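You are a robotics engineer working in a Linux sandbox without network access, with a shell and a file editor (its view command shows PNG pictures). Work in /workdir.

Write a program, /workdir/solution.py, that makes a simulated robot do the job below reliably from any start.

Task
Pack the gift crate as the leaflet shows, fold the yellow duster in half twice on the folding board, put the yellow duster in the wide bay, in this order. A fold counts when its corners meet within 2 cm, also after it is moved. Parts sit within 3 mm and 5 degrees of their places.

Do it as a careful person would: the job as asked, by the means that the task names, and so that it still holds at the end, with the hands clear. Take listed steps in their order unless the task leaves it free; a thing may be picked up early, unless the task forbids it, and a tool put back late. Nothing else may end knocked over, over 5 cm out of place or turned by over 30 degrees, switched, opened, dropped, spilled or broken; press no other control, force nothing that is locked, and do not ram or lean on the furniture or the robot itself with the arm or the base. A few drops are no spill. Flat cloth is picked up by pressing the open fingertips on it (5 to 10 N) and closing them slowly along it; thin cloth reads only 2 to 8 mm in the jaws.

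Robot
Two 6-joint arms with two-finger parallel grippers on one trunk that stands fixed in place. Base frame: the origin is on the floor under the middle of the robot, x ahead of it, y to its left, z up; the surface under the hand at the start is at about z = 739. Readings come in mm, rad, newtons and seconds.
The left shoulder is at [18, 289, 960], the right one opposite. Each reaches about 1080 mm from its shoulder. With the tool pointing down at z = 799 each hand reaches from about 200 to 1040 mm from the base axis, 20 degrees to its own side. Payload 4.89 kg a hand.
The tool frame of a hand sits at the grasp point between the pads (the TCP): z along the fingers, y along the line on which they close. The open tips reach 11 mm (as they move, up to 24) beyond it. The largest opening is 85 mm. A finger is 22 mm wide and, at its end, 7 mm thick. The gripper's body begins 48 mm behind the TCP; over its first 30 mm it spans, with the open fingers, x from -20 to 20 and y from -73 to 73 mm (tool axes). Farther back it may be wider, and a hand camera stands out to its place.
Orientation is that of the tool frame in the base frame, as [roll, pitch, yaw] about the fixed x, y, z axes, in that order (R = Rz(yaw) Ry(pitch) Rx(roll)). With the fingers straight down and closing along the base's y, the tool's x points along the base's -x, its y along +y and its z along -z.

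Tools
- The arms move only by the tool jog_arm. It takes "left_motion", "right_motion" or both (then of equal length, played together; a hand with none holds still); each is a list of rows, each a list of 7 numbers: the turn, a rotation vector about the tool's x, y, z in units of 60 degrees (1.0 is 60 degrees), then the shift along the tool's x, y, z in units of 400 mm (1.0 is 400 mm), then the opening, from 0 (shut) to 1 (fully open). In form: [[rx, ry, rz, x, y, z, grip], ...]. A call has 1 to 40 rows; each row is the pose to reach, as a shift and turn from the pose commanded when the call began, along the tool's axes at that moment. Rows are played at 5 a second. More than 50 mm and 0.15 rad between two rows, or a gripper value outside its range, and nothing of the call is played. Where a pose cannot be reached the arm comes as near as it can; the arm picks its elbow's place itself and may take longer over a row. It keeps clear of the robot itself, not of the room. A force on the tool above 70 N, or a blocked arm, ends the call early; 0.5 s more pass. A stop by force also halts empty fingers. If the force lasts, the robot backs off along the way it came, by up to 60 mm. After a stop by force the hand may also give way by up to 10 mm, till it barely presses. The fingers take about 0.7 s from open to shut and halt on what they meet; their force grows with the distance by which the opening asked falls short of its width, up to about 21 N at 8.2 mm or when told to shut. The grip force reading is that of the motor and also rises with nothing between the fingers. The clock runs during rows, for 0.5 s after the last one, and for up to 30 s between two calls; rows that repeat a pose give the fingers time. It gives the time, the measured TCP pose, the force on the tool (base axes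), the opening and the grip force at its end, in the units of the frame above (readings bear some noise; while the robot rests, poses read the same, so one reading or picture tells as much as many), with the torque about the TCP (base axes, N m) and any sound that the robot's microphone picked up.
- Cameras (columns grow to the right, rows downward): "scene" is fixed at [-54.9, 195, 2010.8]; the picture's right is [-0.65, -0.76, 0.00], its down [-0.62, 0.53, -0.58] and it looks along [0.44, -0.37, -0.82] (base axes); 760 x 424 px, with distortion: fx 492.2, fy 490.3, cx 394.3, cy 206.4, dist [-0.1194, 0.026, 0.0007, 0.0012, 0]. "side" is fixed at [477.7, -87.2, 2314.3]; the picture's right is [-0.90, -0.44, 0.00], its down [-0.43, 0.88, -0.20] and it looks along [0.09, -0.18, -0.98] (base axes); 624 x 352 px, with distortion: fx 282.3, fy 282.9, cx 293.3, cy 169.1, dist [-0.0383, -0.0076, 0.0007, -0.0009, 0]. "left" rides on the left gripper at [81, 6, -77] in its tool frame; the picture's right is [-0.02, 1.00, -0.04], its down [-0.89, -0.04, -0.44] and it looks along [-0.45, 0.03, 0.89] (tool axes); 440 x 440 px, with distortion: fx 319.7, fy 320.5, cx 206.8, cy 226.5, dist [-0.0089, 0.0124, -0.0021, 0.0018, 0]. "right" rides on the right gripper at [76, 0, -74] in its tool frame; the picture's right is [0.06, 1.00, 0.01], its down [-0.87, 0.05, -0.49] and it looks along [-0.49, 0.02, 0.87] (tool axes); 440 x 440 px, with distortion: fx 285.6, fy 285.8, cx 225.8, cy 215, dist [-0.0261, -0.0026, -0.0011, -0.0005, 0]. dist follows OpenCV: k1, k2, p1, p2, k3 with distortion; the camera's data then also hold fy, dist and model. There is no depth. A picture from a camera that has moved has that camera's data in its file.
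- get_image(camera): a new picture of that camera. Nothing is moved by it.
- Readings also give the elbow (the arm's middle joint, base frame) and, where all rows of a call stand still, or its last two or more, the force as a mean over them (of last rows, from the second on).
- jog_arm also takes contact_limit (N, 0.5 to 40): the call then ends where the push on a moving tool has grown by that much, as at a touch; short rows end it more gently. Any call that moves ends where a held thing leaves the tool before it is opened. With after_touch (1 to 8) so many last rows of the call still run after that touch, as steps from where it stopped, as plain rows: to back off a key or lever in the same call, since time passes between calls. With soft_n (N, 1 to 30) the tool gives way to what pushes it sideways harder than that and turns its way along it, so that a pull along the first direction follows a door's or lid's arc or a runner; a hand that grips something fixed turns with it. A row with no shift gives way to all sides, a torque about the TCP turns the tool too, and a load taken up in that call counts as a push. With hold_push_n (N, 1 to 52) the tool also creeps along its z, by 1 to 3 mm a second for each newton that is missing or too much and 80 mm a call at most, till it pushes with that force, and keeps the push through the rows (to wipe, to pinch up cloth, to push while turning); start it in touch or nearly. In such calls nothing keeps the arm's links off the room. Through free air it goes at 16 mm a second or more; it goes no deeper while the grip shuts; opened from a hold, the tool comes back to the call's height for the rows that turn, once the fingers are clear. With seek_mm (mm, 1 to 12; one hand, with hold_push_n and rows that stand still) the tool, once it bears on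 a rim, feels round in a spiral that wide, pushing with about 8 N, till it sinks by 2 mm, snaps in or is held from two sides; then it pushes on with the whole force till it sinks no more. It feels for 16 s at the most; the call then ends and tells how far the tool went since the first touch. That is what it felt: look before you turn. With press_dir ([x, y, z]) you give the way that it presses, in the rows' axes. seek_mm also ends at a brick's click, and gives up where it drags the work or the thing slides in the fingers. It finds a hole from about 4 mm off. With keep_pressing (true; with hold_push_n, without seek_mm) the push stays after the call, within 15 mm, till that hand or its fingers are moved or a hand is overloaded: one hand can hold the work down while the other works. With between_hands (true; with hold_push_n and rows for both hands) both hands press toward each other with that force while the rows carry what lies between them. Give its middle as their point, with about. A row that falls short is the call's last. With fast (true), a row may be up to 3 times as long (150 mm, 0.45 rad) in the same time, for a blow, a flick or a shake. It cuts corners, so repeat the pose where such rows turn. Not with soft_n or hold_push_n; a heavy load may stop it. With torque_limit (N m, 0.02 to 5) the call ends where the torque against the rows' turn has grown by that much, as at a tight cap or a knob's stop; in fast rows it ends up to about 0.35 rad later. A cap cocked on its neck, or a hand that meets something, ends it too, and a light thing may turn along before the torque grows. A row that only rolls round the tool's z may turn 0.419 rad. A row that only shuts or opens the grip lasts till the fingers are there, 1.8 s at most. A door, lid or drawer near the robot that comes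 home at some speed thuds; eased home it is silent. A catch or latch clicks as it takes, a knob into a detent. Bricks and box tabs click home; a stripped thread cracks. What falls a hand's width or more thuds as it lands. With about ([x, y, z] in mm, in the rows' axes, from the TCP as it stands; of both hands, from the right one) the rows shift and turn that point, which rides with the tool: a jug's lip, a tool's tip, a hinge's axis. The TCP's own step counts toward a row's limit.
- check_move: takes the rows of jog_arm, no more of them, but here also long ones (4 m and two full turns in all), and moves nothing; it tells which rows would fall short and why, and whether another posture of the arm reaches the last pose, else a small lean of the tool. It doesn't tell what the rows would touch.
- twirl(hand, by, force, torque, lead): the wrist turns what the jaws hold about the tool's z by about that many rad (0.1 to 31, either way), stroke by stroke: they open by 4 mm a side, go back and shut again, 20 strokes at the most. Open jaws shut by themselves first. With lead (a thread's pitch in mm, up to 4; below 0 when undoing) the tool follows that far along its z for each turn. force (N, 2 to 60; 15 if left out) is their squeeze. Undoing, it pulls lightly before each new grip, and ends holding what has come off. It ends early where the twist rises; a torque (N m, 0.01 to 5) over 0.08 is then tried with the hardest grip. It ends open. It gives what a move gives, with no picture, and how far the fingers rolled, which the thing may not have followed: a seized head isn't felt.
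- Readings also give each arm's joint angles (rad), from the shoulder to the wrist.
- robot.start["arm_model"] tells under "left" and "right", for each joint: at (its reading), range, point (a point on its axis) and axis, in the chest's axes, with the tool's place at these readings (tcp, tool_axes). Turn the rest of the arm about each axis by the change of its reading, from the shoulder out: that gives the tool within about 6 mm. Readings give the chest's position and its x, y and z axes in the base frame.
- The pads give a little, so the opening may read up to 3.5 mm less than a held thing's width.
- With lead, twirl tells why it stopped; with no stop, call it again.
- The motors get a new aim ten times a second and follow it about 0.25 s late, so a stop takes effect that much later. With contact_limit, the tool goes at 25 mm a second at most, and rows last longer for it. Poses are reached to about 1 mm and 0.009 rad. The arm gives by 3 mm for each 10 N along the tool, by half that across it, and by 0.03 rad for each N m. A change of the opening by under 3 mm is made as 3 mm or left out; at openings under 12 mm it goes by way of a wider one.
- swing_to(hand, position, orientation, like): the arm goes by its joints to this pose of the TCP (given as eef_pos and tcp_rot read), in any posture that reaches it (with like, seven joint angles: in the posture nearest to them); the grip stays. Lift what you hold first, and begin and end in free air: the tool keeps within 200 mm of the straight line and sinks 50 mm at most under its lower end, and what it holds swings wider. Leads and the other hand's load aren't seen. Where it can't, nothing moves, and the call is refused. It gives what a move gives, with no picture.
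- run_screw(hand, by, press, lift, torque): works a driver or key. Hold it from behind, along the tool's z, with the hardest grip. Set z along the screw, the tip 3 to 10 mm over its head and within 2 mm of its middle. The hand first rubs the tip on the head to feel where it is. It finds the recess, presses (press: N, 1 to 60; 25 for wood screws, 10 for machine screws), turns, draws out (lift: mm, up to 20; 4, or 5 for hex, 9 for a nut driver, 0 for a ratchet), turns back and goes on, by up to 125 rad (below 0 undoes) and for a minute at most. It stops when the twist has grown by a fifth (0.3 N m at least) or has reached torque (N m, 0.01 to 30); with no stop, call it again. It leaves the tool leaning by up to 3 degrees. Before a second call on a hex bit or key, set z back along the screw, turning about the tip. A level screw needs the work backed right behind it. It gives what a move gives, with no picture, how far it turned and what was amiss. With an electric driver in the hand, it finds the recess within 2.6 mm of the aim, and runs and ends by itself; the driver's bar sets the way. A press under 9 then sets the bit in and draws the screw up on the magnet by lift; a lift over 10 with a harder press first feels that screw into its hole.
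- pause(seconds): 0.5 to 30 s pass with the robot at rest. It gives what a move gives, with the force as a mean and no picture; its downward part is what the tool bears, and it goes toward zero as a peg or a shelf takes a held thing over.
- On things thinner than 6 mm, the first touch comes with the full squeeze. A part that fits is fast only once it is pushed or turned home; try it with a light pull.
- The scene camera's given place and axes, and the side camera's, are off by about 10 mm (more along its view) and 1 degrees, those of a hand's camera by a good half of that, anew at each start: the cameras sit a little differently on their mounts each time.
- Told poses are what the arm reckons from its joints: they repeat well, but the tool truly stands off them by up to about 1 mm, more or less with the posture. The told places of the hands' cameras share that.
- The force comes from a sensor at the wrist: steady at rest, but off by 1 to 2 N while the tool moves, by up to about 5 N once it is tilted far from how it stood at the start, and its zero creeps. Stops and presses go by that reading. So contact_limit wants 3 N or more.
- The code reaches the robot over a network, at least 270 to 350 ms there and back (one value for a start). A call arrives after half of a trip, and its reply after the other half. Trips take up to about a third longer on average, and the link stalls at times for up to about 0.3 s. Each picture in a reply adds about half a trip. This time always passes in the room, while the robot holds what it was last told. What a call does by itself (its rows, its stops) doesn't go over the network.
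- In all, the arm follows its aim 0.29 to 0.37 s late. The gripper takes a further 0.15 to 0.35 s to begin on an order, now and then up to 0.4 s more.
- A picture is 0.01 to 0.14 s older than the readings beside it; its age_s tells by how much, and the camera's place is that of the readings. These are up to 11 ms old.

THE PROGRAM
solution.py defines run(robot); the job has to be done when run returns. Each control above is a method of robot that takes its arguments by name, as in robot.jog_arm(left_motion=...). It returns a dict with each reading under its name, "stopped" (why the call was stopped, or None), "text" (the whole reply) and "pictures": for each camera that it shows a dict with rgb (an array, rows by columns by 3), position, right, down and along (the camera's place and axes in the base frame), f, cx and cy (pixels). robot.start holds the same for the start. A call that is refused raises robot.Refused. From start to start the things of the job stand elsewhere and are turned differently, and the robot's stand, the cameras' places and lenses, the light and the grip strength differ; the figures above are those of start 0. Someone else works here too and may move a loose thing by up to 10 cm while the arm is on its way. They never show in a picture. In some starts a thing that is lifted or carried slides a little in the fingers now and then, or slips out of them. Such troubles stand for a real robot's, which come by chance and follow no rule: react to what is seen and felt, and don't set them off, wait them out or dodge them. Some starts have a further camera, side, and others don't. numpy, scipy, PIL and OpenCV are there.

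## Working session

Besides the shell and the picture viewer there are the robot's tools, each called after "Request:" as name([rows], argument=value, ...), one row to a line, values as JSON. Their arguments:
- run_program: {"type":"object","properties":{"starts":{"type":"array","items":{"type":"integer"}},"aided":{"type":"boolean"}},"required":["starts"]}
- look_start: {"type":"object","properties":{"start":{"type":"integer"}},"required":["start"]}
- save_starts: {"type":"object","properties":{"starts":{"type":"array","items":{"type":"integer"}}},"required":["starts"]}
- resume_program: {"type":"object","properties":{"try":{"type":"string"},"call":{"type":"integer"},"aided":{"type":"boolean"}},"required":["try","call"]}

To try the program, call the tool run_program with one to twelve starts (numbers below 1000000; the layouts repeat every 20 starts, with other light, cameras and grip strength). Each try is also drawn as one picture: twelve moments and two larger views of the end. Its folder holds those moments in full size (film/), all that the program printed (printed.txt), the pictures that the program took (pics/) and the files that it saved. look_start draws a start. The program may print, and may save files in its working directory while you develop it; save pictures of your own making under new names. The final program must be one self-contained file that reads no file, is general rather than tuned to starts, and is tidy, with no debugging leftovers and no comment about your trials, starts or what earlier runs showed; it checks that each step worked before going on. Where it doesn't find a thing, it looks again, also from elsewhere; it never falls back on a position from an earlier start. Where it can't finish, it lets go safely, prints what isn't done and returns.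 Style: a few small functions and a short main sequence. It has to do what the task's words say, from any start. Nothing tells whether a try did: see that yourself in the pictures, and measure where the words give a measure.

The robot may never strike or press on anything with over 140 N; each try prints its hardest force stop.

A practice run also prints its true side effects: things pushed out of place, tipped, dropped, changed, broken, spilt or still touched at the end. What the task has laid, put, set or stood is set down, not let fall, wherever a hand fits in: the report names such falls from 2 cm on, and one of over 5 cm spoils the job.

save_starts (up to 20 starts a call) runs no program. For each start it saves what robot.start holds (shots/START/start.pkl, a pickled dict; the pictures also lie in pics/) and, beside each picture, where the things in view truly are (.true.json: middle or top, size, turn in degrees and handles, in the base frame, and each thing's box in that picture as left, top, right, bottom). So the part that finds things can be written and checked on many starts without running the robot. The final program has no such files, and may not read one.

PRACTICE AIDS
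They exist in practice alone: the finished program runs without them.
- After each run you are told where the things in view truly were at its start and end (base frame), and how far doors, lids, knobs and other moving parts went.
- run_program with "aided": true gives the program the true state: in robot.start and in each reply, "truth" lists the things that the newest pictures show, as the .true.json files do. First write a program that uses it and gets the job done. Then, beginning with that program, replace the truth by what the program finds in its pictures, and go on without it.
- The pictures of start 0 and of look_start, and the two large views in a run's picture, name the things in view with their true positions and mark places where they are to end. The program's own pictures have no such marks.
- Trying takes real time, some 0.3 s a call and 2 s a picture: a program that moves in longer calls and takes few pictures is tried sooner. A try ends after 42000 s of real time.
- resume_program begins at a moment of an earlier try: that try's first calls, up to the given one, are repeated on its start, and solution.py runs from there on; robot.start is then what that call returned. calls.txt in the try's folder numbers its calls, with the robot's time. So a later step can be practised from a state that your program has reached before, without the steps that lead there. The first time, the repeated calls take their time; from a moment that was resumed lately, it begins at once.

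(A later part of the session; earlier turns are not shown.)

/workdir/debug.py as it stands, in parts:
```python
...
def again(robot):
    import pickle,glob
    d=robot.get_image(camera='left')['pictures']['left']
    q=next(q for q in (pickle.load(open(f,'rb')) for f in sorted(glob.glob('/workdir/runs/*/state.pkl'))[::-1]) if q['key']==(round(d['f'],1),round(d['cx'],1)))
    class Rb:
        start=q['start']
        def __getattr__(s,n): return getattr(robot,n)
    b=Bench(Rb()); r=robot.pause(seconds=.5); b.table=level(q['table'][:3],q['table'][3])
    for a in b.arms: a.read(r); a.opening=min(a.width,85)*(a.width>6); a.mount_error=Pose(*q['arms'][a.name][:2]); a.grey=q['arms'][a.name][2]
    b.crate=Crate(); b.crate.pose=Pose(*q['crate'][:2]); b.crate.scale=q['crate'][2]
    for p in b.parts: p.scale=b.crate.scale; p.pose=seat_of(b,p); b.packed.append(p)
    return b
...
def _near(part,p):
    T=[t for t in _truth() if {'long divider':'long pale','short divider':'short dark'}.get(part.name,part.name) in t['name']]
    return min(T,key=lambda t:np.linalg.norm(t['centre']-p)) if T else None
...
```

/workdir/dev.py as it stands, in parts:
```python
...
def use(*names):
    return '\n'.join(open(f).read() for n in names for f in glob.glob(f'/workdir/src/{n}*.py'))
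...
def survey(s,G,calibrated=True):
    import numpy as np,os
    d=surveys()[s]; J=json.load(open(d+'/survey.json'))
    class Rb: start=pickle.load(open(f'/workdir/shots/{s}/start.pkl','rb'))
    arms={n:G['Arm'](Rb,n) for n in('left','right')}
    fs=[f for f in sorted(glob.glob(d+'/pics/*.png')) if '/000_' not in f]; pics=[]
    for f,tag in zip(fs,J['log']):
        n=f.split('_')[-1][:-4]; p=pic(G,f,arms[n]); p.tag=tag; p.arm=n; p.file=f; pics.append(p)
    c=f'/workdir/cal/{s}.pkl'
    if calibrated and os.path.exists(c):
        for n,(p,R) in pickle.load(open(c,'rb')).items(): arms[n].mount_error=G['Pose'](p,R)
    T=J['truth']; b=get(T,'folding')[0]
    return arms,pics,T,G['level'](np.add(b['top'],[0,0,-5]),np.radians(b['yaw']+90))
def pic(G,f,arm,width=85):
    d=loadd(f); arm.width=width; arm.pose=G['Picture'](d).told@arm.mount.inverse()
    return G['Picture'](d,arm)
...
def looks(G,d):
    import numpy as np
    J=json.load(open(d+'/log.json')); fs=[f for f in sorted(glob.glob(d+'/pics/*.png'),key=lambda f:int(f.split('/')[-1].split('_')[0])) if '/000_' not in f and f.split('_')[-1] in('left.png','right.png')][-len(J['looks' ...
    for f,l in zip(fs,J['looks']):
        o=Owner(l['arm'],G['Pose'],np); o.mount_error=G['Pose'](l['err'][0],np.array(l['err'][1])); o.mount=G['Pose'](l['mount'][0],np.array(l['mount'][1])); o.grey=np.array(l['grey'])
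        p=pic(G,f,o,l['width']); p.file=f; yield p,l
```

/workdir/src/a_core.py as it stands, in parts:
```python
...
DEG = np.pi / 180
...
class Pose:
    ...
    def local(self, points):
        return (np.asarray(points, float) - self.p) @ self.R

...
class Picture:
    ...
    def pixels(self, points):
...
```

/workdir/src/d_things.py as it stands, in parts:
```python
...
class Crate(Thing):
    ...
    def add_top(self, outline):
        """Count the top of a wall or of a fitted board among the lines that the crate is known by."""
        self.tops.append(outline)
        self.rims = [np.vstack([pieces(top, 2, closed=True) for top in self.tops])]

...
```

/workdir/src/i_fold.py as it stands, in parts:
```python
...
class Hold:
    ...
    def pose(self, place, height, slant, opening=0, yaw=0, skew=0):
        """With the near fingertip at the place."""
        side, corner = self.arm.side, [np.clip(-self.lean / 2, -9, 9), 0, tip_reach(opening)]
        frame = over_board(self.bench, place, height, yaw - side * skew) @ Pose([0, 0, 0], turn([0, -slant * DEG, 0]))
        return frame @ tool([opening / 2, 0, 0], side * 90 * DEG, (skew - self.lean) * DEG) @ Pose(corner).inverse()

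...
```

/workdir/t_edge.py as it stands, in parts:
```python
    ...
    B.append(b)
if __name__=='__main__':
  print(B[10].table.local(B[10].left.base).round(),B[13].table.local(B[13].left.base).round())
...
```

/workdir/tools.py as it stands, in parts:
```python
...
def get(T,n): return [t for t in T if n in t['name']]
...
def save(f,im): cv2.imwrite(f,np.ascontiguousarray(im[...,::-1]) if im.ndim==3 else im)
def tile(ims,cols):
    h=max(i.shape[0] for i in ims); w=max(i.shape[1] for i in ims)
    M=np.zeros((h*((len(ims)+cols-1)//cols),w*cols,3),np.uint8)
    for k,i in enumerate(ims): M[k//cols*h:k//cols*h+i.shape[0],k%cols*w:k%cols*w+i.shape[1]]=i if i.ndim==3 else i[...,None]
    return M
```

Request:
run_program(starts=[0,1,2,3,4,5,6,7,8,9,10,11], aided=true)

```text
start 0: the program ran to its end; ended at 566 s after 334 calls; force stops 0; side effects: none; picture: runs/074_start0/film.png
truly, at the start (base frame, mm): long pale divider middle [762.0, -275.0, 763.0], turned -96.0 degrees; short dark divider middle [695.0, -268.0, 763.0], turned -96.0 degrees; long pale divider middle [797.0, -271.0, 763.0], turned -97.0 degrees; short dark divider middle [727.0, -279.0, 763.0], turned -98.0 degrees; name board middle [661.0, -264.0, 763.0], turned -96.0 degrees; feed bottle middle [501.0, -171.0, 782.0], turned 104.0 degrees; twine spool middle [476.0, -328.0, 770.0], turned -69.0 degrees; oil bottle middle [625.0, -371.0, 782.0], turned 167.0 degrees; seedling pot middle [588.0, -196.0, 770.0], turned 156.0 degrees; wax jar middle [718.0, -384.0, 769.0], turned -3.0 degrees; seedling pot middle [526.0, -274.0, 770.0], turned 149.0 degrees; yellow duster middle [656.0, 206.0, 759.0], its own corners [[726.0, 296.0, 768.0], [745.0, 225.0,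 744.0], [578.0, 151.0, 744.0], [647.0, 267.0, 749.0]], 32% lying open; folding board top [682.0, 247.0, 744.0], turned -96.0 degrees; wide bay top [579.0, -21.0, 744.0], turned -107.0 degrees; gift crate middle [634.0, -38.0, 762.0], turned -107.0 degrees
truly, at the end (base frame, mm): long pale divider middle [716.0, -64.0, 764.0], turned -107.0 degrees; short dark divider middle [601.0, -54.0, 764.0], turned -58.0 degrees; long pale divider middle [662.0, -48.0, 764.0], turned -107.0 degrees; short dark divider middle [720.0, -37.0, 764.0], turned -17.0 degrees; name board middle [571.0, -173.0, 768.0], turned -97.0 degrees; feed bottle middle [501.0, -171.0, 782.0], turned 104.0 degrees; twine spool middle [444.0, -235.0, 760.0], turned 174.0 degrees; oil bottle middle [625.0, -371.0, 782.0], turned 167.0 degrees; seedling pot middle [676.0, -108.0, 776.0], turned -107.0 degrees; wax jar middle [718.0, -384.0, 769.0], turned -3.0 degrees; seedling pot middle [708.0, 2.0, 795.0], turned 73.0 degrees; yellow duster middle [656.0, 206.0, 759.0], its own corners [[726.0, 296.0, 768.0], [745.0, 225.0, 744.0], [578.0, 151.0, 744.0], [647.0, 267.0, 749.0]], 32% lying open; folding board top [682.0, 247.0, 744.0], turned -96.0 degrees; wide bay top [578.0, -21.0, 744.0], turned -107.0 degrees; gift crate middle [633.0, -38.0, 762.0], turned -107.0 degrees; leaflet middle [979.0, -158.0, 871.0], turned -91.0 degrees

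start 1: the program ran to its end; ended at 586 s after 321 calls; force stops 0; side effects: crate name on the floor; crate wax was dropped, not set down; crate oil was dropped, not set down; crate feed was dropped, not set down; picture: runs/074_start1/film.png
truly, at the start (base frame, mm): long pale divider middle [660.0, -335.0, 758.0], turned 84.0 degrees; short dark divider middle [696.0, -339.0, 758.0], turned -96.0 degrees; long pale divider middle [802.0, -350.0, 758.0], turned -96.0 degrees; short dark divider middle [732.0, -340.0, 758.0], turned -96.0 degrees; name board middle [765.0, -360.0, 758.0], turned 85.0 degrees; feed bottle middle [448.0, -367.0, 778.0], turned 140.0 degrees; twine spool middle [586.0, -232.0, 765.0], turned 16.0 degrees; oil bottle middle [496.0, -266.0, 778.0], turned -174.0 degrees; seedling pot middle [570.0, -386.0, 765.0], turned 165.0 degrees; wax jar middle [691.0, -457.0, 764.0], turned -82.0 degrees; seedling pot middle [563.0, -304.0, 765.0], turned -123.0 degrees; yellow duster middle [664.0, 200.0, 754.0], its own corners [[719.0, 267.0, 738.0], [750.0, 199.0, 753.0], [563.0, 125.0, 738.0], [652.0, 275.0, 750.0]], 32% lying open; folding board top [681.0, 175.0, 737.0], turned -96.0 degrees; wide bay top [586.0, -89.0, 738.0], turned -96.0 degrees; gift crate middle [646.0, -96.0, 757.0], turned -96.0 degrees
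truly, at the end (base frame, mm): long pale divider middle [738.0, -105.0, 759.0], turned 84.0 degrees; short dark divider middle [727.0, -149.0, 788.0], turned -12.0 degrees; long pale divider middle [679.0, -99.0, 759.0], turned -96.0 degrees; short dark divider middle [738.0, -77.0, 759.0], turned -6.0 degrees; name board middle [240.0, 25.0, -5.0], turned -84.0 degrees; feed bottle middle [771.0, -51.0, 784.0], turned 165.0 degrees; twine spool middle [586.0, -232.0, 765.0], turned 16.0 degrees; oil bottle middle [461.0, -268.0, 752.0], turned 101.0 degrees; seedling pot middle [570.0, -386.0, 765.0], turned 165.0 degrees; wax jar middle [684.0, -425.0, 755.0], turned -11.0 degrees; seedling pot middle [563.0, -304.0, 765.0], turned -123.0 degrees; yellow duster middle [664.0, 200.0, 754.0], its own corners [[719.0, 267.0, 738.0], [750.0, 199.0, 753.0], [563.0, 125.0, 738.0], [652.0, 275.0, 750.0]], 32% lying open; folding board top [681.0, 175.0, 737.0], turned -96.0 degrees; wide bay top [587.0, -90.0, 738.0], turned -96.0 degrees; gift crate middle [647.0, -96.0, 757.0], turned -96.0 degrees

start 2: the program ran to its end; ended at 615 s after 328 calls; force stops 0; side effects: none; picture: runs/074_start2/film.png
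truly, at the start (base frame, mm): long pale divider middle [713.0, 52.0, 764.0], turned -77.0 degrees; short dark divider middle [648.0, 41.0, 764.0], turned -76.0 degrees; long pale divider middle [746.0, 60.0, 764.0], turned -77.0 degrees; short dark divider middle [683.0, 36.0, 764.0], turned -77.0 degrees; name board middle [614.0, 38.0, 764.0], turned -74.0 degrees; feed bottle middle [501.0, 56.0, 783.0], turned -84.0 degrees; twine spool middle [497.0, -128.0, 771.0], turned -44.0 degrees; oil bottle middle [430.0, 38.0, 783.0], turned 61.0 degrees; seedling pot middle [576.0, -70.0, 771.0], turned -84.0 degrees; wax jar middle [527.0, -1.0, 770.0], turned 102.0 degrees; seedling pot middle [448.0, -63.0, 771.0], turned -60.0 degrees; yellow duster middle [439.0, 507.0, 761.0], its own corners [[501.0, 590.0, 759.0], [524.0, 527.0, 752.0], [342.0, 417.0, 746.0], [409.0, 580.0, 754.0]], 34% lying open; folding board top [462.0, 516.0, 745.0], turned -77.0 degrees; wide bay top [468.0, 241.0, 746.0], turned -83.0 degrees; gift crate middle [524.0, 248.0, 763.0], turned -83.0 degrees; wooden pot middle [888.0, -220.0, 1208.0], turned -74.0 degrees
truly, at the end (base frame, mm): long pale divider middle [609.0, 259.0, 765.0], turned 97.0 degrees; short dark divider middle [648.0, 41.0, 764.0], turned -76.0 degrees; long pale divider middle [553.0, 252.0, 765.0], turned -83.0 degrees; short dark divider middle [667.0, 125.0, 743.0], turned -26.0 degrees; name board middle [574.0, 84.0, 743.0], turned -82.0 degrees; feed bottle middle [632.0, 315.0, 782.0], turned 7.0 degrees; twine spool middle [562.0, -63.0, 761.0], turned 42.0 degrees; oil bottle middle [430.0, 38.0, 783.0], turned 61.0 degrees; seedling pot middle [516.0, -89.0, 760.0], turned -39.0 degrees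; wax jar middle [525.0, 0.0, 770.0], turned 101.0 degrees; seedling pot middle [448.0, -63.0, 771.0], turned -60.0 degrees; yellow duster middle [439.0, 507.0, 761.0], its own corners [[501.0, 590.0, 759.0], [524.0, 527.0, 752.0], [342.0, 417.0, 746.0], [409.0, 580.0, 754.0]], 34% lying open; wide bay top [467.0, 242.0, 746.0], turned -83.0 degrees; gift crate middle [523.0, 249.0, 763.0], turned -83.0 degrees; leaflet middle [842.0, 306.0, 881.0], turned -84.0 degrees

start 3: the program ran to its end; ended at 424 s after 254 calls; force stops 0; side effects: none; picture: runs/074_start3/film.png
truly, at the start (base frame, mm): long pale divider middle [584.0, -97.0, 767.0], turned -84.0 degrees; short dark divider middle [616.0, -94.0, 767.0], turned -84.0 degrees; long pale divider middle [712.0, -84.0, 767.0], turned -84.0 degrees; short dark divider middle [648.0, -90.0, 767.0], turned -84.0 degrees; name board middle [680.0, -87.0, 767.0], turned -84.0 degrees; feed bottle middle [511.0, -72.0, 785.0], turned -146.0 degrees; twine spool middle [452.0, -74.0, 774.0], turned -22.0 degrees; oil bottle middle [380.0, -57.0, 785.0], turned 131.0 degrees; seedling pot middle [538.0, -181.0, 773.0], turned 64.0 degrees; wax jar middle [444.0, -208.0, 773.0], turned 36.0 degrees; seedling pot middle [389.0, -124.0, 773.0], turned 104.0 degrees; yellow duster middle [515.0, 427.0, 766.0], its own corners [[591.0, 508.0, 758.0], [596.0, 433.0, 765.0], [417.0, 363.0, 749.0], [501.0, 491.0, 772.0]], 31% lying open; folding board top [493.0, 406.0, 749.0], turned -84.0 degrees; wide bay top [455.0, 139.0, 749.0], turned -94.0 degrees; leaflet middle [857.0, 157.0, 883.0], turned -76.0 degrees; gift crate middle [510.0, 136.0, 766.0], turned -94.0 degrees
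truly, at the end (base frame, mm): long pale divider middle [568.0, 156.0, 775.0], turned -89.0 degrees; short dark divider middle [616.0, -94.0, 767.0], turned -86.0 degrees; long pale divider middle [712.0, -84.0, 767.0], turned -84.0 degrees; short dark divider middle [648.0, -86.0, 767.0], turned -84.0 degrees; name board middle [593.0, -23.0, 777.0], turned -104.0 degrees; feed bottle middle [514.0, -76.0, 785.0], turned -147.0 degrees; twine spool middle [472.0, 32.0, 764.0], turned 81.0 degrees; oil bottle middle [380.0, -57.0, 785.0], turned 131.0 degrees; seedling pot middle [485.0, -53.0, 763.0], turned 37.0 degrees; wax jar middle [444.0, -208.0, 773.0], turned 36.0 degrees; seedling pot middle [457.0, -14.0, 773.0], turned 171.0 degrees; yellow duster middle [515.0, 427.0, 766.0], its own corners [[591.0, 508.0, 758.0], [596.0, 433.0, 765.0], [417.0, 363.0, 749.0], [501.0, 491.0, 772.0]], 31% lying open; folding board top [493.0, 406.0, 749.0], turned -84.0 degrees; wide bay top [455.0, 139.0, 749.0], turned -94.0 degrees; gift crate middle [510.0, 136.0, 766.0], turned -94.0 degrees; leaflet middle [857.0, 157.0, 883.0], turned -76.0 degrees

start 4: the program ran to its end; ended at 524 s after 302 calls; force stops 0; side effects: none; picture: runs/074_start4/film.png
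truly, at the start (base frame, mm): long pale divider middle [699.0, -271.0, 759.0], turned -95.0 degrees; short dark divider middle [629.0, -265.0, 759.0], turned -95.0 degrees; long pale divider middle [734.0, -274.0, 759.0], turned -95.0 degrees; short dark divider middle [664.0, -268.0, 759.0], turned -95.0 degrees; name board middle [594.0, -262.0, 759.0], turned -95.0 degrees; feed bottle middle [400.0, -287.0, 779.0], turned -174.0 degrees; twine spool middle [466.0, -256.0, 767.0], turned 39.0 degrees; oil bottle middle [462.0, -157.0, 779.0], turned -11.0 degrees; seedling pot middle [537.0, -362.0, 766.0], turned 163.0 degrees; wax jar middle [406.0, -360.0, 766.0], turned 40.0 degrees; seedling pot middle [540.0, -190.0, 766.0], turned 90.0 degrees; yellow duster middle [600.0, 210.0, 755.0], its own corners [[700.0, 288.0, 756.0], [686.0, 237.0, 746.0], [499.0, 153.0, 740.0], [564.0, 277.0, 757.0]], 31% lying open; folding board top [603.0, 249.0, 739.0], turned -95.0 degrees; wide bay top [507.0, -22.0, 740.0], turned -108.0 degrees; wooden pot middle [779.0, -583.0, 1205.0], turned -93.0 degrees; gift crate middle [563.0, -40.0, 758.0], turned -108.0 degrees
truly, at the end (base frame, mm): long pale divider middle [651.0, -68.0, 760.0], turned -108.0 degrees; short dark divider middle [651.0, -38.0, 780.0], turned -18.0 degrees; long pale divider middle [594.0, -49.0, 760.0], turned -108.0 degrees; short dark divider middle [664.0, -268.0, 759.0], turned -95.0 degrees; name board middle [433.0, -45.0, 771.0], turned -104.0 degrees; feed bottle middle [400.0, -287.0, 779.0], turned -174.0 degrees; twine spool middle [551.0, -170.0, 767.0], turned 53.0 degrees; oil bottle middle [426.0, -182.0, 753.0], turned -64.0 degrees; seedling pot middle [549.0, -319.0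, 766.0], turned 177.0 degrees; wax jar middle [406.0, -360.0, 766.0], turned 40.0 degrees; seedling pot middle [519.0, -204.0, 766.0], turned 117.0 degrees; yellow duster middle [600.0, 210.0, 755.0], its own corners [[700.0, 288.0, 756.0], [686.0, 237.0, 746.0], [499.0, 153.0, 740.0], [564.0, 277.0, 757.0]], 31% lying open; folding board top [603.0, 249.0, 739.0], turned -95.0 degrees; wide bay top [508.0, -22.0, 740.0], turned -108.0 degrees; gift crate middle [564.0, -41.0, 758.0], turned -108.0 degrees

start 5: the program ran to its end; ended at 472 s after 275 calls; force stops 0; side effects: none; picture: runs/074_start5/film.png
truly, at the start (base frame, mm): long pale divider middle [789.0, -18.0, 760.0], turned -80.0 degrees; short dark divider middle [718.0, -25.0, 760.0], turned -80.0 degrees; long pale divider middle [824.0, -5.0, 760.0], turned -80.0 degrees; short dark divider middle [753.0, -18.0, 760.0], turned -80.0 degrees; name board middle [680.0, -22.0, 760.0], turned -80.0 degrees; feed bottle middle [535.0, -170.0, 780.0], turned -139.0 degrees; twine spool middle [580.0, 24.0, 767.0], turned 9.0 degrees; oil bottle middle [595.0, -165.0, 780.0], turned -175.0 degrees; seedling pot middle [743.0, -146.0, 767.0], turned 96.0 degrees; wax jar middle [497.0, -95.0, 766.0], turned 161.0 degrees; seedling pot middle [489.0, 10.0, 767.0], turned 162.0 degrees; yellow duster middle [531.0, 472.0, 757.0], its own corners [[613.0, 556.0, 755.0], [616.0, 508.0, 742.0], [429.0, 402.0, 740.0], [529.0, 533.0, 749.0]], 31% lying open; folding board top [560.0, 465.0, 739.0], turned -80.0 degrees; wide bay top [527.0, 184.0, 740.0], turned -80.0 degrees; gift crate middle [588.0, 195.0, 759.0], turned -80.0 degrees; wooden pot middle [946.0, -293.0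, 1205.0], turned -77.0 degrees
truly, at the end (base frame, mm): long pale divider middle [854.0, -24.0, 746.0], turned -92.0 degrees; short dark divider middle [726.0, 2.0, 753.0], turned -78.0 degrees; long pale divider middle [678.0, 212.0, 761.0], turned -80.0 degrees; short dark divider middle [755.0, -18.0, 760.0], turned -80.0 degrees; name board middle [479.0, 132.0, 789.0], turned -79.0 degrees; feed bottle middle [535.0, -169.0, 780.0], turned -138.0 degrees; twine spool middle [580.0, 24.0, 767.0], turned 9.0 degrees; oil bottle middle [597.0, -164.0, 780.0], turned 179.0 degrees; seedling pot middle [695.0, 42.0, 765.0], turned -83.0 degrees; wax jar middle [497.0, -95.0, 766.0], turned 161.0 degrees; seedling pot middle [489.0, 10.0, 767.0], turned 162.0 degrees; yellow duster middle [531.0, 472.0, 757.0], its own corners [[613.0, 556.0, 755.0], [616.0, 508.0, 742.0], [429.0, 402.0, 740.0], [529.0, 533.0, 749.0]], 31% lying open; folding board top [560.0, 465.0, 739.0], turned -80.0 degrees; wide bay top [526.0, 185.0, 740.0], turned -79.0 degrees; gift crate middle [586.0, 196.0, 759.0], turned -79.0 degrees

start 6: the program ran to its end; ended at 402 s after 245 calls; force stops 0; side effects: crate twine on the floor; picture: runs/074_start6/film.png
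truly, at the start (base frame, mm): long pale divider middle [706.0, -343.0, 772.0], turned -98.0 degrees; short dark divider middle [632.0, -332.0, 772.0], turned -98.0 degrees; long pale divider middle [743.0, -348.0, 772.0], turned -98.0 degrees; short dark divider middle [669.0, -337.0, 772.0], turned -98.0 degrees; name board middle [595.0, -326.0, 772.0], turned -98.0 degrees; feed bottle middle [498.0, -251.0, 794.0], turned -137.0 degrees; twine spool middle [408.0, -335.0, 780.0], turned 154.0 degrees; oil bottle middle [444.0, -272.0, 794.0], turned 169.0 degrees; seedling pot middle [496.0, -358.0, 780.0], turned -133.0 degrees; wax jar middle [400.0, -399.0, 779.0], turned 157.0 degrees; seedling pot middle [648.0, -462.0, 780.0], turned 82.0 degrees; yellow duster middle [616.0, 173.0, 767.0], its own corners [[714.0, 225.0, 756.0], [708.0, 145.0, 758.0], [495.0, 153.0, 751.0], [634.0, 237.0, 770.0]], 31% lying open; folding board top [641.0, 182.0, 751.0], turned -98.0 degrees; wide bay top [528.0, -111.0, 752.0], turned -99.0 degrees; wooden pot middle [763.0, -659.0, 1218.0], turned -96.0 degrees; gift crate middle [590.0, -121.0, 771.0], turned -99.0 degrees
truly, at the end (base frame, mm): long pale divider middle [671.0, -244.0, 799.0], turned -93.0 degrees; short dark divider middle [632.0, -332.0, 772.0], turned -98.0 degrees; long pale divider middle [743.0, -348.0, 772.0], turned -98.0 degrees; short dark divider middle [669.0, -337.0, 772.0], turned -98.0 degrees; name board middle [596.0, -320.0, 772.0], turned -98.0 degrees; feed bottle middle [498.0, -251.0, 794.0], turned -137.0 degrees; twine spool middle [505.0, -342.0, 29.0], turned 88.0 degrees; oil bottle middle [442.0, -224.0, 789.0], turned 175.0 degrees; seedling pot middle [523.0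, -314.0, 780.0], turned -119.0 degrees; wax jar middle [400.0, -399.0, 779.0], turned 157.0 degrees; seedling pot middle [648.0, -462.0, 780.0], turned 82.0 degrees; yellow duster middle [616.0, 173.0, 767.0], its own corners [[714.0, 225.0, 756.0], [708.0, 145.0, 758.0], [495.0, 153.0, 751.0], [634.0, 237.0, 770.0]], 31% lying open; folding board top [641.0, 182.0, 751.0], turned -98.0 degrees; wide bay top [528.0, -111.0, 752.0], turned -99.0 degrees; gift crate middle [590.0, -120.0, 771.0], turned -99.0 degrees

start 7: the program ran to its end; ended at 546 s after 293 calls; force stops 0; side effects: none; picture: runs/074_start7/film.png
truly, at the start (base frame, mm): long pale divider middle [770.0, -377.0, 766.0], turned 78.0 degrees; short dark divider middle [665.0, -366.0, 766.0], turned -102.0 degrees; long pale divider middle [699.0, -373.0, 766.0], turned 78.0 degrees; short dark divider middle [733.0, -380.0, 766.0], turned -102.0 degrees; name board middle [630.0, -359.0, 766.0], turned -102.0 degrees; feed bottle middle [655.0, -491.0, 786.0], turned 158.0 degrees; twine spool middle [542.0, -248.0, 774.0], turned -96.0 degrees; oil bottle middle [476.0, -232.0, 786.0], turned -6.0 degrees; seedling pot middle [534.0, -441.0, 774.0], turned -53.0 degrees; wax jar middle [463.0, -428.0, 773.0], turned -40.0 degrees; seedling pot middle [523.0, -338.0, 774.0], turned 73.0 degrees; yellow duster middle [725.0, 117.0, 763.0], its own corners [[823.0, 183.0, 763.0], [829.0, 118.0, 747.0], [613.0, 49.0, 747.0], [670.0, 205.0, 747.0]], 37% lying open; folding board top [702.0, 147.0, 746.0], turned -102.0 degrees; wide bay top [575.0, -99.0, 747.0], turned -103.0 degrees; gift crate middle [633.0, -112.0, 765.0], turned -103.0 degrees; wooden pot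 middle [774.0, -700.0, 1211.0], turned -100.0 degrees
truly, at the end (base frame, mm): long pale divider middle [663.0, -118.0, 767.0], turned 77.0 degrees; short dark divider middle [665.0, -366.0, 766.0], turned -102.0 degrees; long pale divider middle [720.0, -131.0, 767.0], turned 78.0 degrees; short dark divider middle [716.0, 10.0, 775.0], turned 98.0 degrees; name board middle [630.0, -359.0, 766.0], turned -101.0 degrees; feed bottle middle [655.0, -491.0, 786.0], turned 158.0 degrees; twine spool middle [739.0, -187.0, 780.0], turned -102.0 degrees; oil bottle middle [688.0, -136.0, 767.0], turned -14.0 degrees; seedling pot middle [602.0, -318.0, 774.0], turned 8.0 degrees; wax jar middle [463.0, -428.0, 773.0], turned -40.0 degrees; seedling pot middle [523.0, -338.0, 774.0], turned 73.0 degrees; yellow duster middle [724.0, 120.0, 763.0], its own corners [[821.0, 184.0, 764.0], [830.0, 118.0, 751.0], [613.0, 47.0, 747.0], [657.0, 216.0, 747.0]], 38% lying open; folding board top [702.0, 147.0, 746.0], turned -102.0 degrees; wide bay top [574.0, -98.0, 747.0], turned -102.0 degrees; gift crate middle [632.0, -111.0, 765.0], turned -102.0 degrees

start 8: the program ran to its end; ended at 483 s after 270 calls; force stops 0; side effects: crate pot on the floor; picture: runs/074_start8/film.png
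truly, at the start (base frame, mm): long pale divider middle [783.0, 16.0, 769.0], turned -76.0 degrees; short dark divider middle [711.0, -3.0, 769.0], turned -76.0 degrees; long pale divider middle [820.0, 25.0, 769.0], turned -76.0 degrees; short dark divider middle [747.0, 6.0, 769.0], turned -76.0 degrees; name board middle [674.0, -12.0, 769.0], turned -76.0 degrees; feed bottle middle [479.0, 30.0, 790.0], turned -63.0 degrees; twine spool middle [576.0, -156.0, 777.0], turned -134.0 degrees; oil bottle middle [480.0, -63.0, 790.0], turned 17.0 degrees; seedling pot middle [633.0, -113.0, 777.0], turned -63.0 degrees; wax jar middle [512.0, -151.0, 776.0], turned -174.0 degrees; seedling pot middle [601.0, -30.0, 777.0], turned -157.0 degrees; yellow duster middle [514.0, 462.0, 762.0], its own corners [[547.0, 541.0, 748.0], [606.0, 484.0, 751.0], [427.0, 394.0, 748.0], [480.0, 523.0, 751.0]], 34% lying open; folding board top [520.0, 475.0, 747.0], turned -76.0 degrees; wide bay top [526.0, 195.0, 748.0], turned -82.0 degrees; gift crate middle [589.0, 204.0, 768.0], turned -82.0 degrees
truly, at the end (base frame, mm): long pale divider middle [683.0, 218.0, 770.0], turned -82.0 degrees; short dark divider middle [711.0, -3.0, 769.0], turned -76.0 degrees; long pale divider middle [847.0, 32.0, 755.0], turned -72.0 degrees; short dark divider middle [747.0, 6.0, 769.0], turned -76.0 degrees; name board middle [520.0, 133.0, 804.0], turned -74.0 degrees; feed bottle middle [479.0, 30.0, 790.0], turned -63.0 degrees; twine spool middle [437.0, 226.0, 770.0], turned -49.0 degrees; oil bottle middle [480.0, -63.0, 790.0], turned 17.0 degrees; seedling pot middle [629.0, -198.0, 24.0], turned 46.0 degrees; wax jar middle [537.0, 36.0, 766.0], turned -166.0 degrees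; seedling pot middle [601.0, -30.0, 777.0], turned -157.0 degrees; yellow duster middle [514.0, 462.0, 762.0], its own corners [[547.0, 541.0, 748.0], [606.0, 484.0, 751.0], [427.0, 394.0, 748.0], [480.0, 523.0, 751.0]], 34% lying open; folding board top [520.0, 475.0, 747.0], turned -76.0 degrees; wide bay top [524.0, 195.0, 748.0], turned -82.0 degrees; gift crate middle [587.0, 204.0, 768.0], turned -82.0 degrees

start 9: the program ran to its end; ended at 599 s after 329 calls; force stops 0; side effects: none; picture: runs/074_start9/film.png
truly, at the start (base frame, mm): long pale divider middle [815.0, 8.0, 759.0], turned -76.0 degrees; short dark divider middle [750.0, -8.0, 759.0], turned -76.0 degrees; long pale divider middle [848.0, 17.0, 759.0], turned -76.0 degrees; short dark divider middle [782.0, 0.0, 759.0], turned -76.0 degrees; name board middle [718.0, -20.0, 759.0], turned -74.0 degrees; feed bottle middle [556.0, 21.0, 779.0], turned -100.0 degrees; twine spool middle [654.0, 51.0, 766.0], turned -46.0 degrees; oil bottle middle [523.0, -22.0, 779.0], turned 119.0 degrees; seedling pot middle [662.0, -104.0, 766.0], turned 113.0 degrees; wax jar middle [618.0, -32.0, 765.0], turned 8.0 degrees; seedling pot middle [596.0, -119.0, 766.0], turned -68.0 degrees; yellow duster middle [552.0, 456.0, 755.0], its own corners [[612.0, 560.0, 754.0], [643.0, 504.0, 740.0], [478.0, 364.0, 740.0], [450.0, 503.0, 740.0]], 38% lying open; folding board top [560.0, 471.0, 740.0], turned -76.0 degrees; wide bay top [567.0, 201.0, 741.0], turned -73.0 degrees; gift crate middle [622.0, 218.0, 758.0], turned -73.0 degrees
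truly, at the end (base frame, mm): long pale divider middle [707.0, 243.0, 760.0], turned -73.0 degrees; short dark divider middle [694.0, 269.0, 760.0], turned 17.0 degrees; long pale divider middle [651.0, 227.0, 760.0], turned -73.0 degrees; short dark divider middle [769.0, 103.0, 737.0], turned -59.0 degrees; name board middle [496.0, 135.0, 771.0], turned -84.0 degrees; feed bottle middle [556.0, 21.0, 779.0], turned -100.0 degrees; twine spool middle [696.0, 96.0, 756.0], turned -4.0 degrees; oil bottle middle [523.0, -22.0, 779.0], turned 119.0 degrees; seedling pot middle [736.0, 85.0, 758.0], turned 161.0 degrees; wax jar middle [637.0, 101.0, 765.0], turned 14.0 degrees; seedling pot middle [596.0, -119.0, 766.0], turned -68.0 degrees; yellow duster middle [552.0, 456.0, 755.0], its own corners [[612.0, 560.0, 754.0], [643.0, 504.0, 740.0], [478.0, 364.0, 740.0], [450.0, 503.0, 740.0]], 38% lying open; folding board top [560.0, 471.0, 740.0], turned -76.0 degrees; wide bay top [566.0, 202.0, 741.0], turned -73.0 degrees; gift crate middle [621.0, 219.0, 758.0], turned -73.0 degrees

start 10: the program ran to its end; ended at 517 s after 287 calls; force stops 0; side effects: crate oil on the floor; picture: runs/074_start10/film.png
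truly, at the start (base frame, mm): long pale divider middle [532.0, -216.0, 764.0], turned 81.0 degrees; short dark divider middle [568.0, -222.0, 764.0], turned -99.0 degrees; long pale divider middle [677.0, -239.0, 764.0], turned -99.0 degrees; short dark divider middle [604.0, -227.0, 764.0], turned -99.0 degrees; name board middle [643.0, -220.0, 764.0], turned 79.0 degrees; feed bottle middle [402.0, -130.0, 785.0], turned -2.0 degrees; twine spool middle [503.0, -115.0, 772.0], turned 140.0 degrees; oil bottle middle [508.0, -338.0, 785.0], turned -96.0 degrees; seedling pot middle [574.0, -341.0, 771.0], turned 100.0 degrees; wax jar middle [459.0, -165.0, 771.0], turned 77.0 degrees; seedling pot middle [367.0, -243.0, 771.0], turned 83.0 degrees; yellow duster middle [582.0, 302.0, 760.0], its own corners [[636.0, 367.0, 743.0], [676.0, 305.0, 747.0], [487.0, 250.0, 743.0], [546.0, 374.0, 743.0]], 30% lying open; wide bay top [458.0, 22.0, 743.0], turned -97.0 degrees; wooden pot middle [695.0, -550.0, 1207.0], turned -97.0 degrees; gift crate middle [520.0, 14.0, 763.0], turned -97.0 degrees; leaflet middle [822.0, -36.0, 862.0], turned -98.0 degrees
truly, at the end (base frame, mm): long pale divider middle [613.0, 4.0, 765.0], turned -97.0 degrees; short dark divider middle [590.0, -144.0, 740.0], turned -155.0 degrees; long pale divider middle [551.0, 11.0, 765.0], turned -97.0 degrees; short dark divider middle [607.0, -228.0, 764.0], turned -99.0 degrees; name board middle [561.0, -146.0, 796.0], turned 77.0 degrees; feed bottle middle [402.0, -130.0, 785.0], turned -2.0 degrees; twine spool middle [650.0, 46.0, 766.0], turned -179.0 degrees; oil bottle middle [486.0, -378.0, 17.0], turned 112.0 degrees; seedling pot middle [552.0, -362.0, 759.0], turned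 -160.0 degrees; wax jar middle [459.0, -165.0, 771.0], turned 77.0 degrees; seedling pot middle [367.0, -243.0, 771.0], turned 83.0 degrees; yellow duster middle [582.0, 302.0, 760.0], its own corners [[636.0, 367.0, 743.0], [676.0, 305.0, 747.0], [487.0, 250.0, 743.0], [546.0, 374.0, 743.0]], 30% lying open; folding board top [582.0, 292.0, 742.0], turned -99.0 degrees; wide bay top [457.0, 21.0, 743.0], turned -97.0 degrees; gift crate middle [519.0, 14.0, 763.0], turned -97.0 degrees; leaflet middle [822.0, -36.0, 862.0], turned -98.0 degrees

start 11: the program ran to its end; ended at 590 s after 333 calls; force stops 0; side effects: crate oil on the floor; picture: runs/074_start11/film.png
truly, at the start (base frame, mm): long pale divider middle [623.0, -393.0, 758.0], turned -103.0 degrees; short dark divider middle [551.0, -377.0, 758.0], turned -103.0 degrees; long pale divider middle [656.0, -410.0, 758.0], turned -104.0 degrees; short dark divider middle [587.0, -385.0, 758.0], turned -103.0 degrees; name board middle [517.0, -362.0, 758.0], turned -105.0 degrees; feed bottle middle [698.0, -518.0, 779.0], turned 9.0 degrees; twine spool middle [360.0, -349.0, 766.0], turned 166.0 degrees; oil bottle middle [394.0, -251.0, 779.0], turned 143.0 degrees; seedling pot middle [433.0, -351.0, 765.0], turned 108.0 degrees; wax jar middle [401.0, -440.0, 765.0], turned -82.0 degrees; seedling pot middle [332.0, -428.0, 765.0], turned -168.0 degrees; yellow duster middle [580.0, 133.0, 753.0], its own corners [[695.0, 159.0, 745.0], [670.0, 87.0, 749.0], [461.0, 105.0, 737.0], [586.0, 211.0, 742.0]], 35% lying open; folding board top [599.0, 135.0, 737.0], turned -103.0 degrees; wide bay top [480.0, -111.0, 738.0], turned -106.0 degrees; gift crate middle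 [540.0, -128.0, 757.0], turned -106.0 degrees
truly, at the end (base frame, mm): long pale divider middle [631.0, -154.0, 759.0], turned -106.0 degrees; short dark divider middle [615.0, -187.0, 784.0], turned -21.0 degrees; long pale divider middle [573.0, -135.0, 759.0], turned -106.0 degrees; short dark divider middle [635.0, -124.0, 759.0], turned -17.0 degrees; name board middle [390.0, -100.0, 782.0], turned -107.0 degrees; feed bottle middle [679.0, -103.0, 785.0], turned 45.0 degrees; twine spool middle [360.0, -349.0, 766.0], turned 166.0 degrees; seedling pot middle [576.0, -211.0, 796.0], turned 156.0 degrees; wax jar middle [401.0, -440.0, 765.0], turned -82.0 degrees; seedling pot middle [332.0, -428.0, 765.0], turned -168.0 degrees; yellow duster middle [580.0, 133.0, 753.0], its own corners [[695.0, 159.0, 745.0], [670.0, 87.0, 749.0], [461.0, 105.0, 737.0], [586.0, 211.0, 742.0]], 35% lying open; folding board top [599.0, 135.0, 737.0], turned -103.0 degrees; wide bay top [480.0, -110.0, 738.0], turned -106.0 degrees; gift crate middle [540.0, -127.0, 757.0], turned -106.0 degrees
```

```bash
cd /workdir && ls runs | tail -13 && cat > t_ev.py <<'EOF'
from dev import *
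exec(use('a_','b_','c_','d_','e_','f_'))
def note(*a): pass
NAMES={'long divider':'long pale','short divider':'short dark'}
def events(pattern='074'):
    for d in sorted(glob.glob(f'runs/{pattern}_start*'),key=lambda d:int(d.split('start')[1])):
        s=int(d.split('start')[1]); EV=json.load(open(d+'/events.json')); q=pickle.load(open(d+'/state.pkl','rb'))
        J=json.load(open(d+'/log.json'))['looks']; fs=[f for f in sorted(glob.glob(d+'/pics/*.png'),key=lambda f:int(f.split('/')[-1].split('_')[0])) if '/000_' not in f and f.split('_')[-1] in('left.png','right.png')][-len(J):]
        for i,e in enumerate(EV):
            def load(G,e=e,i=i,J=J,fs=fs,q=q):
                class Rb: start=q['start']
                Pose=G['Pose']; b=G['Bench'](Rb); b.table=G['level'](q['table'][:3],q['table'][3])
                for a in b.arms: a.mount_error=Pose(*q['arms'][a.name][:2]); a.grey=q['arms'][a.name][2]
                b.crate=G['Crate'](); b.crate.scale=q['crate'][2]; P=list(b.parts)
                for t,p in zip([b.crate]+P,e['things']): t.scale=b.crate.scale; t.pose=p and Pose(p[0],np.array(p[1]))
                for p in P[:e['packed']]: b.packed.append(p); b.crate.add_top(b.crate.pose.local(p.pose(p.scale*p.top))/p.scale)
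                L=[(f,l) for f,l in zip(fs,J) if l['tag']==i]; pics=[pic(G,f,getattr(b,l['arm']),l['width']) for f,l in L]
                part=P[e['part']]; nm=NAMES.get(part.name,part.name); twins=[t.pose([0,0,t.height*t.scale/2]) for t in P if t.name==part.name and t.pose]
                T=[t for f,l in L for t in l['truth'] if nm in t['name'] and all(np.linalg.norm(w-t['centre'])>12 for w in twins)]
                T=min(T[::-1],key=lambda t:round(np.linalg.norm(np.subtract(t['centre'],e['lost'])[:2])/20)) if T else None
                for a in b.arms: a.pose=a.rest
                return b,part,pics,T,e
            yield (s,i),e['part'],load
if __name__=='__main__':
    ims=[]
    for key,k,load in events():
        if (k<4 or k==10)!=(sys.argv[1]=='slat'): continue
        b,part,pics,T,e=load(globals())
        if not T: print(key,part.name,'unseen'); continue
        c=np.array(T['centre']); print(key,part.name,len(pics),b.table.local(c).round(),'off',round(np.linalg.norm((c-e['lost'])[:2])),'tilt',T['tilt'],'yaw',round(T['yaw']-b.table.yaw/DEG))
        if c[2]<700: continue
        p=min(pics[:6],key=lambda p:np.linalg.norm(p.pixels(c)-[220,170])-100*abs(p.pose.R[2,2]+.87)*-1); u,v=np.clip(p.pixels(c).astype(int),100,340)
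        im=p.rgb[v-100:v+100,u-100:u+100].copy(); cv2.circle(im,tuple(p.pixels(c).astype(int)-[u-100,v-100]),3,(0,255,255),1); cv2.putText(im,str(key),(2,14),0,.5,(255,255,255),1); ims.append(im)
    save('v/a.png',tile(ims,6))
EOF
python3 t_ev.py slat
```

```text
073_start82
074_start0
074_start1
074_start10
074_start11
074_start2
074_start3
074_start4
074_start5
074_start6
074_start7
074_start8
074_start9
(0, 0) short divider 12 [ -48. -307.   25.] off 46 tilt 0 yaw -52
(0, 4) name board 12 [ -64. -429.   29.] off 77 tilt 93 yaw -91
(1, 0) short divider 10 [  79. -319.   56.] off 40 tilt 24 yaw -6
(1, 4) name board 12 [-424. -196. -737.] off 279 tilt 90 yaw -78
(2, 0) short divider 10 [ 108. -428.    3.] off 32 tilt 90 yaw -39
(2, 4) name board 12 [   8. -447.    3.] off 92 tilt 90 yaw -95
(3, 0) long divider 12 [  39. -305.   31.] off 35 tilt 88 yaw -94
(3, 4) name board 12 [  54. -439.   33.] off 45 tilt 88 yaw -110
(4, 0) short divider 12 [  73. -282.   47.] off 37 tilt 0 yaw -13
(4, 4) name board 12 [-144. -307.   38.] off 20 tilt 89 yaw -99
(5, 0) long divider 11 [ 200. -535.   13.] off 124 tilt 118 yaw -102
(5, 4) name board 12 [-140. -314.   56.] off 55 tilt 21 yaw -89
(6, 0) long divider 10 [  91. -419.   54.] off 82 tilt 90 yaw -85
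(6, 4) name board 11 [  28. -505.   27.] off 67 tilt 0 yaw -90
(7, 0) short divider 12 [  42. -186.   51.] off 79 tilt 90 yaw 88
(7, 4) name board 9 [  34. -509.   25.] off 0 tilt 0 yaw -89
(8, 0) long divider 9 [ 205. -512.   13.] off 87 tilt 119 yaw -86
(8, 4) name board 12 [ -87. -332.   62.] off 62 tilt 25 yaw -88
(9, 0) short divider 10 [  81. -407.   19.] off 55 tilt 0 yaw -63
(9, 4) name board 12 [-143. -310.   36.] off 43 tilt 93 yaw -98
(10, 0) short divider 10 [  75. -431.    3.] off 18 tilt 90 yaw -146
(10, 4) name board 12 [  46. -438.   59.] off 77 tilt 13 yaw 86
(11, 0) short divider 11 [  86. -318.   58.] off 39 tilt 28 yaw -7
(11, 4) name board 12 [-152. -276.   51.] off 18 tilt 16 yaw -94
```

View /workdir/v/a.png

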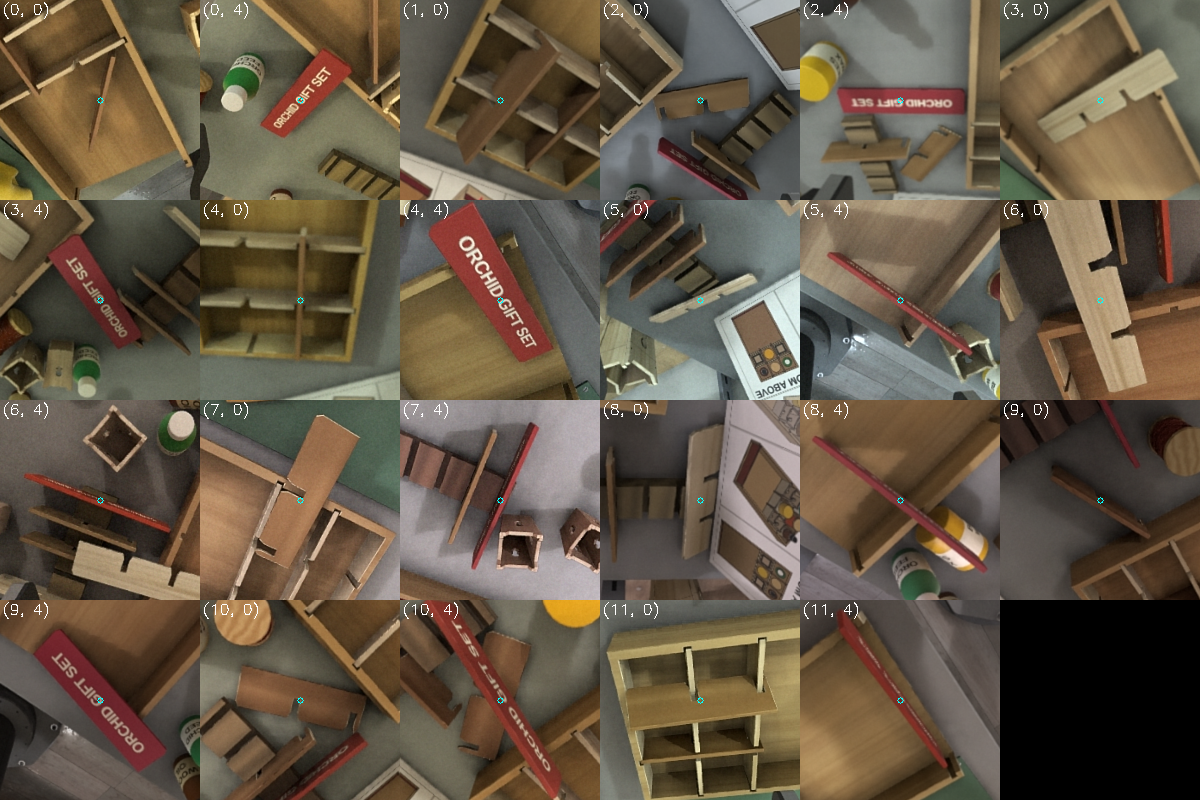

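```bash
cd /workdir && python3 t_ev.py goods
```

```text
(0, 1) twine spool 11 [-184. -505.   21.] off 89 tilt 90 yaw 180
(0, 2) seedling pot 12 [  33. -353.   37.] off 3 tilt 0 yaw -101
(0, 3) seedling pot 12 [  53. -240.   56.] off 6 tilt 47 yaw 79
(1, 1) feed bottle 11 [ 112. -217.   52.] off 2 tilt 0 yaw 171
(1, 2) oil bottle 11 [-173. -465.   20.] off 141 tilt 90 yaw 107
(1, 3) wax jar 9 [  65. -598.   23.] off 111 tilt 89 yaw -5
(2, 1) feed bottle 10 [ 118. -235.   42.] off 3 tilt 61 yaw -6
(2, 2) seedling pot 11 [ -78. -597.   20.] off 51 tilt 86 yaw -58
(2, 3) twine spool 12 [ -38. -587.   21.] off 129 tilt 90 yaw 29
(3, 1) seedling pot 12 [ -56. -439.   19.] off 104 tilt 86 yaw 32
(3, 2) twine spool 12 [ -61. -374.   20.] off 118 tilt 90 yaw 71
(3, 3) seedling pot 12 [ -80. -415.   29.] off 85 tilt 0 yaw 165
(4, 1) oil bottle 12 [-139. -444.   20.] off 141 tilt 90 yaw -59
(4, 2) twine spool 12 [ -16. -422.   34.] off 123 tilt 0 yaw 58
(4, 3) seedling pot 9 [  -5. -570.   33.] off 27 tilt 0 yaw 182
(5, 1) seedling pot 11 [  64. -459.   54.] off 13 tilt 49 yaw -117
(5, 2) feed bottle 12 [-140. -620.   47.] off 39 tilt 0 yaw -148
(5, 3) oil bottle 12 [ -78. -626.   47.] off 2 tilt 0 yaw 169
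(6, 1) twine spool 12 [ -59. -540. -716.] off 70 tilt 90 yaw 96
(6, 2) seedling pot 11 [ -45. -510.   35.] off 32 tilt 0 yaw -111
(6, 3) oil bottle 12 [-139. -433.   44.] off 45 tilt 54 yaw 183
(7, 1) seedling pot 10 [  -2. -475.   33.] off 22 tilt 0 yaw 20
(7, 2) oil bottle 10 [  50. -279.   26.] off 68 tilt 90 yaw -3
(7, 3) twine spool 10 [ 106. -319.   39.] off 51 tilt 180 yaw -90
(8, 1) twine spool 10 [-144. -221.   28.] off 275 tilt 93 yaw -63
(8, 2) seedling pot 12 [ -64. -680. -718.] off 153 tilt 86 yaw 32
(8, 3) wax jar 12 [-105. -430.   24.] off 56 tilt 89 yaw -180
(9, 1) seedling pot 10 [  76. -414.   23.] off 103 tilt 88 yaw 148
(9, 2) twine spool 12 [  42. -396.   21.] off 30 tilt 90 yaw -18
(9, 3) wax jar 12 [ -14. -377.   30.] off 69 tilt 0 yaw 0
(10, 1) oil bottle 9 [   7. -678. -720.] off 121 tilt 90 yaw 121
(10, 2) seedling pot 7 [  70. -653.   22.] off 34 tilt 86 yaw -151
(10, 3) twine spool 12 [ 105. -234.   29.] off 47 tilt 90 yaw -170
(11, 1) feed bottle 12 [ 120. -228.   57.] off 6 tilt 27 yaw 60
(11, 2) oil bottle 11 [ 235.  852. -719.] off 1195 tilt 90 yaw 67
(11, 3) seedling pot 12 [  53. -344.   65.] off 12 tilt 43 yaw 170
```

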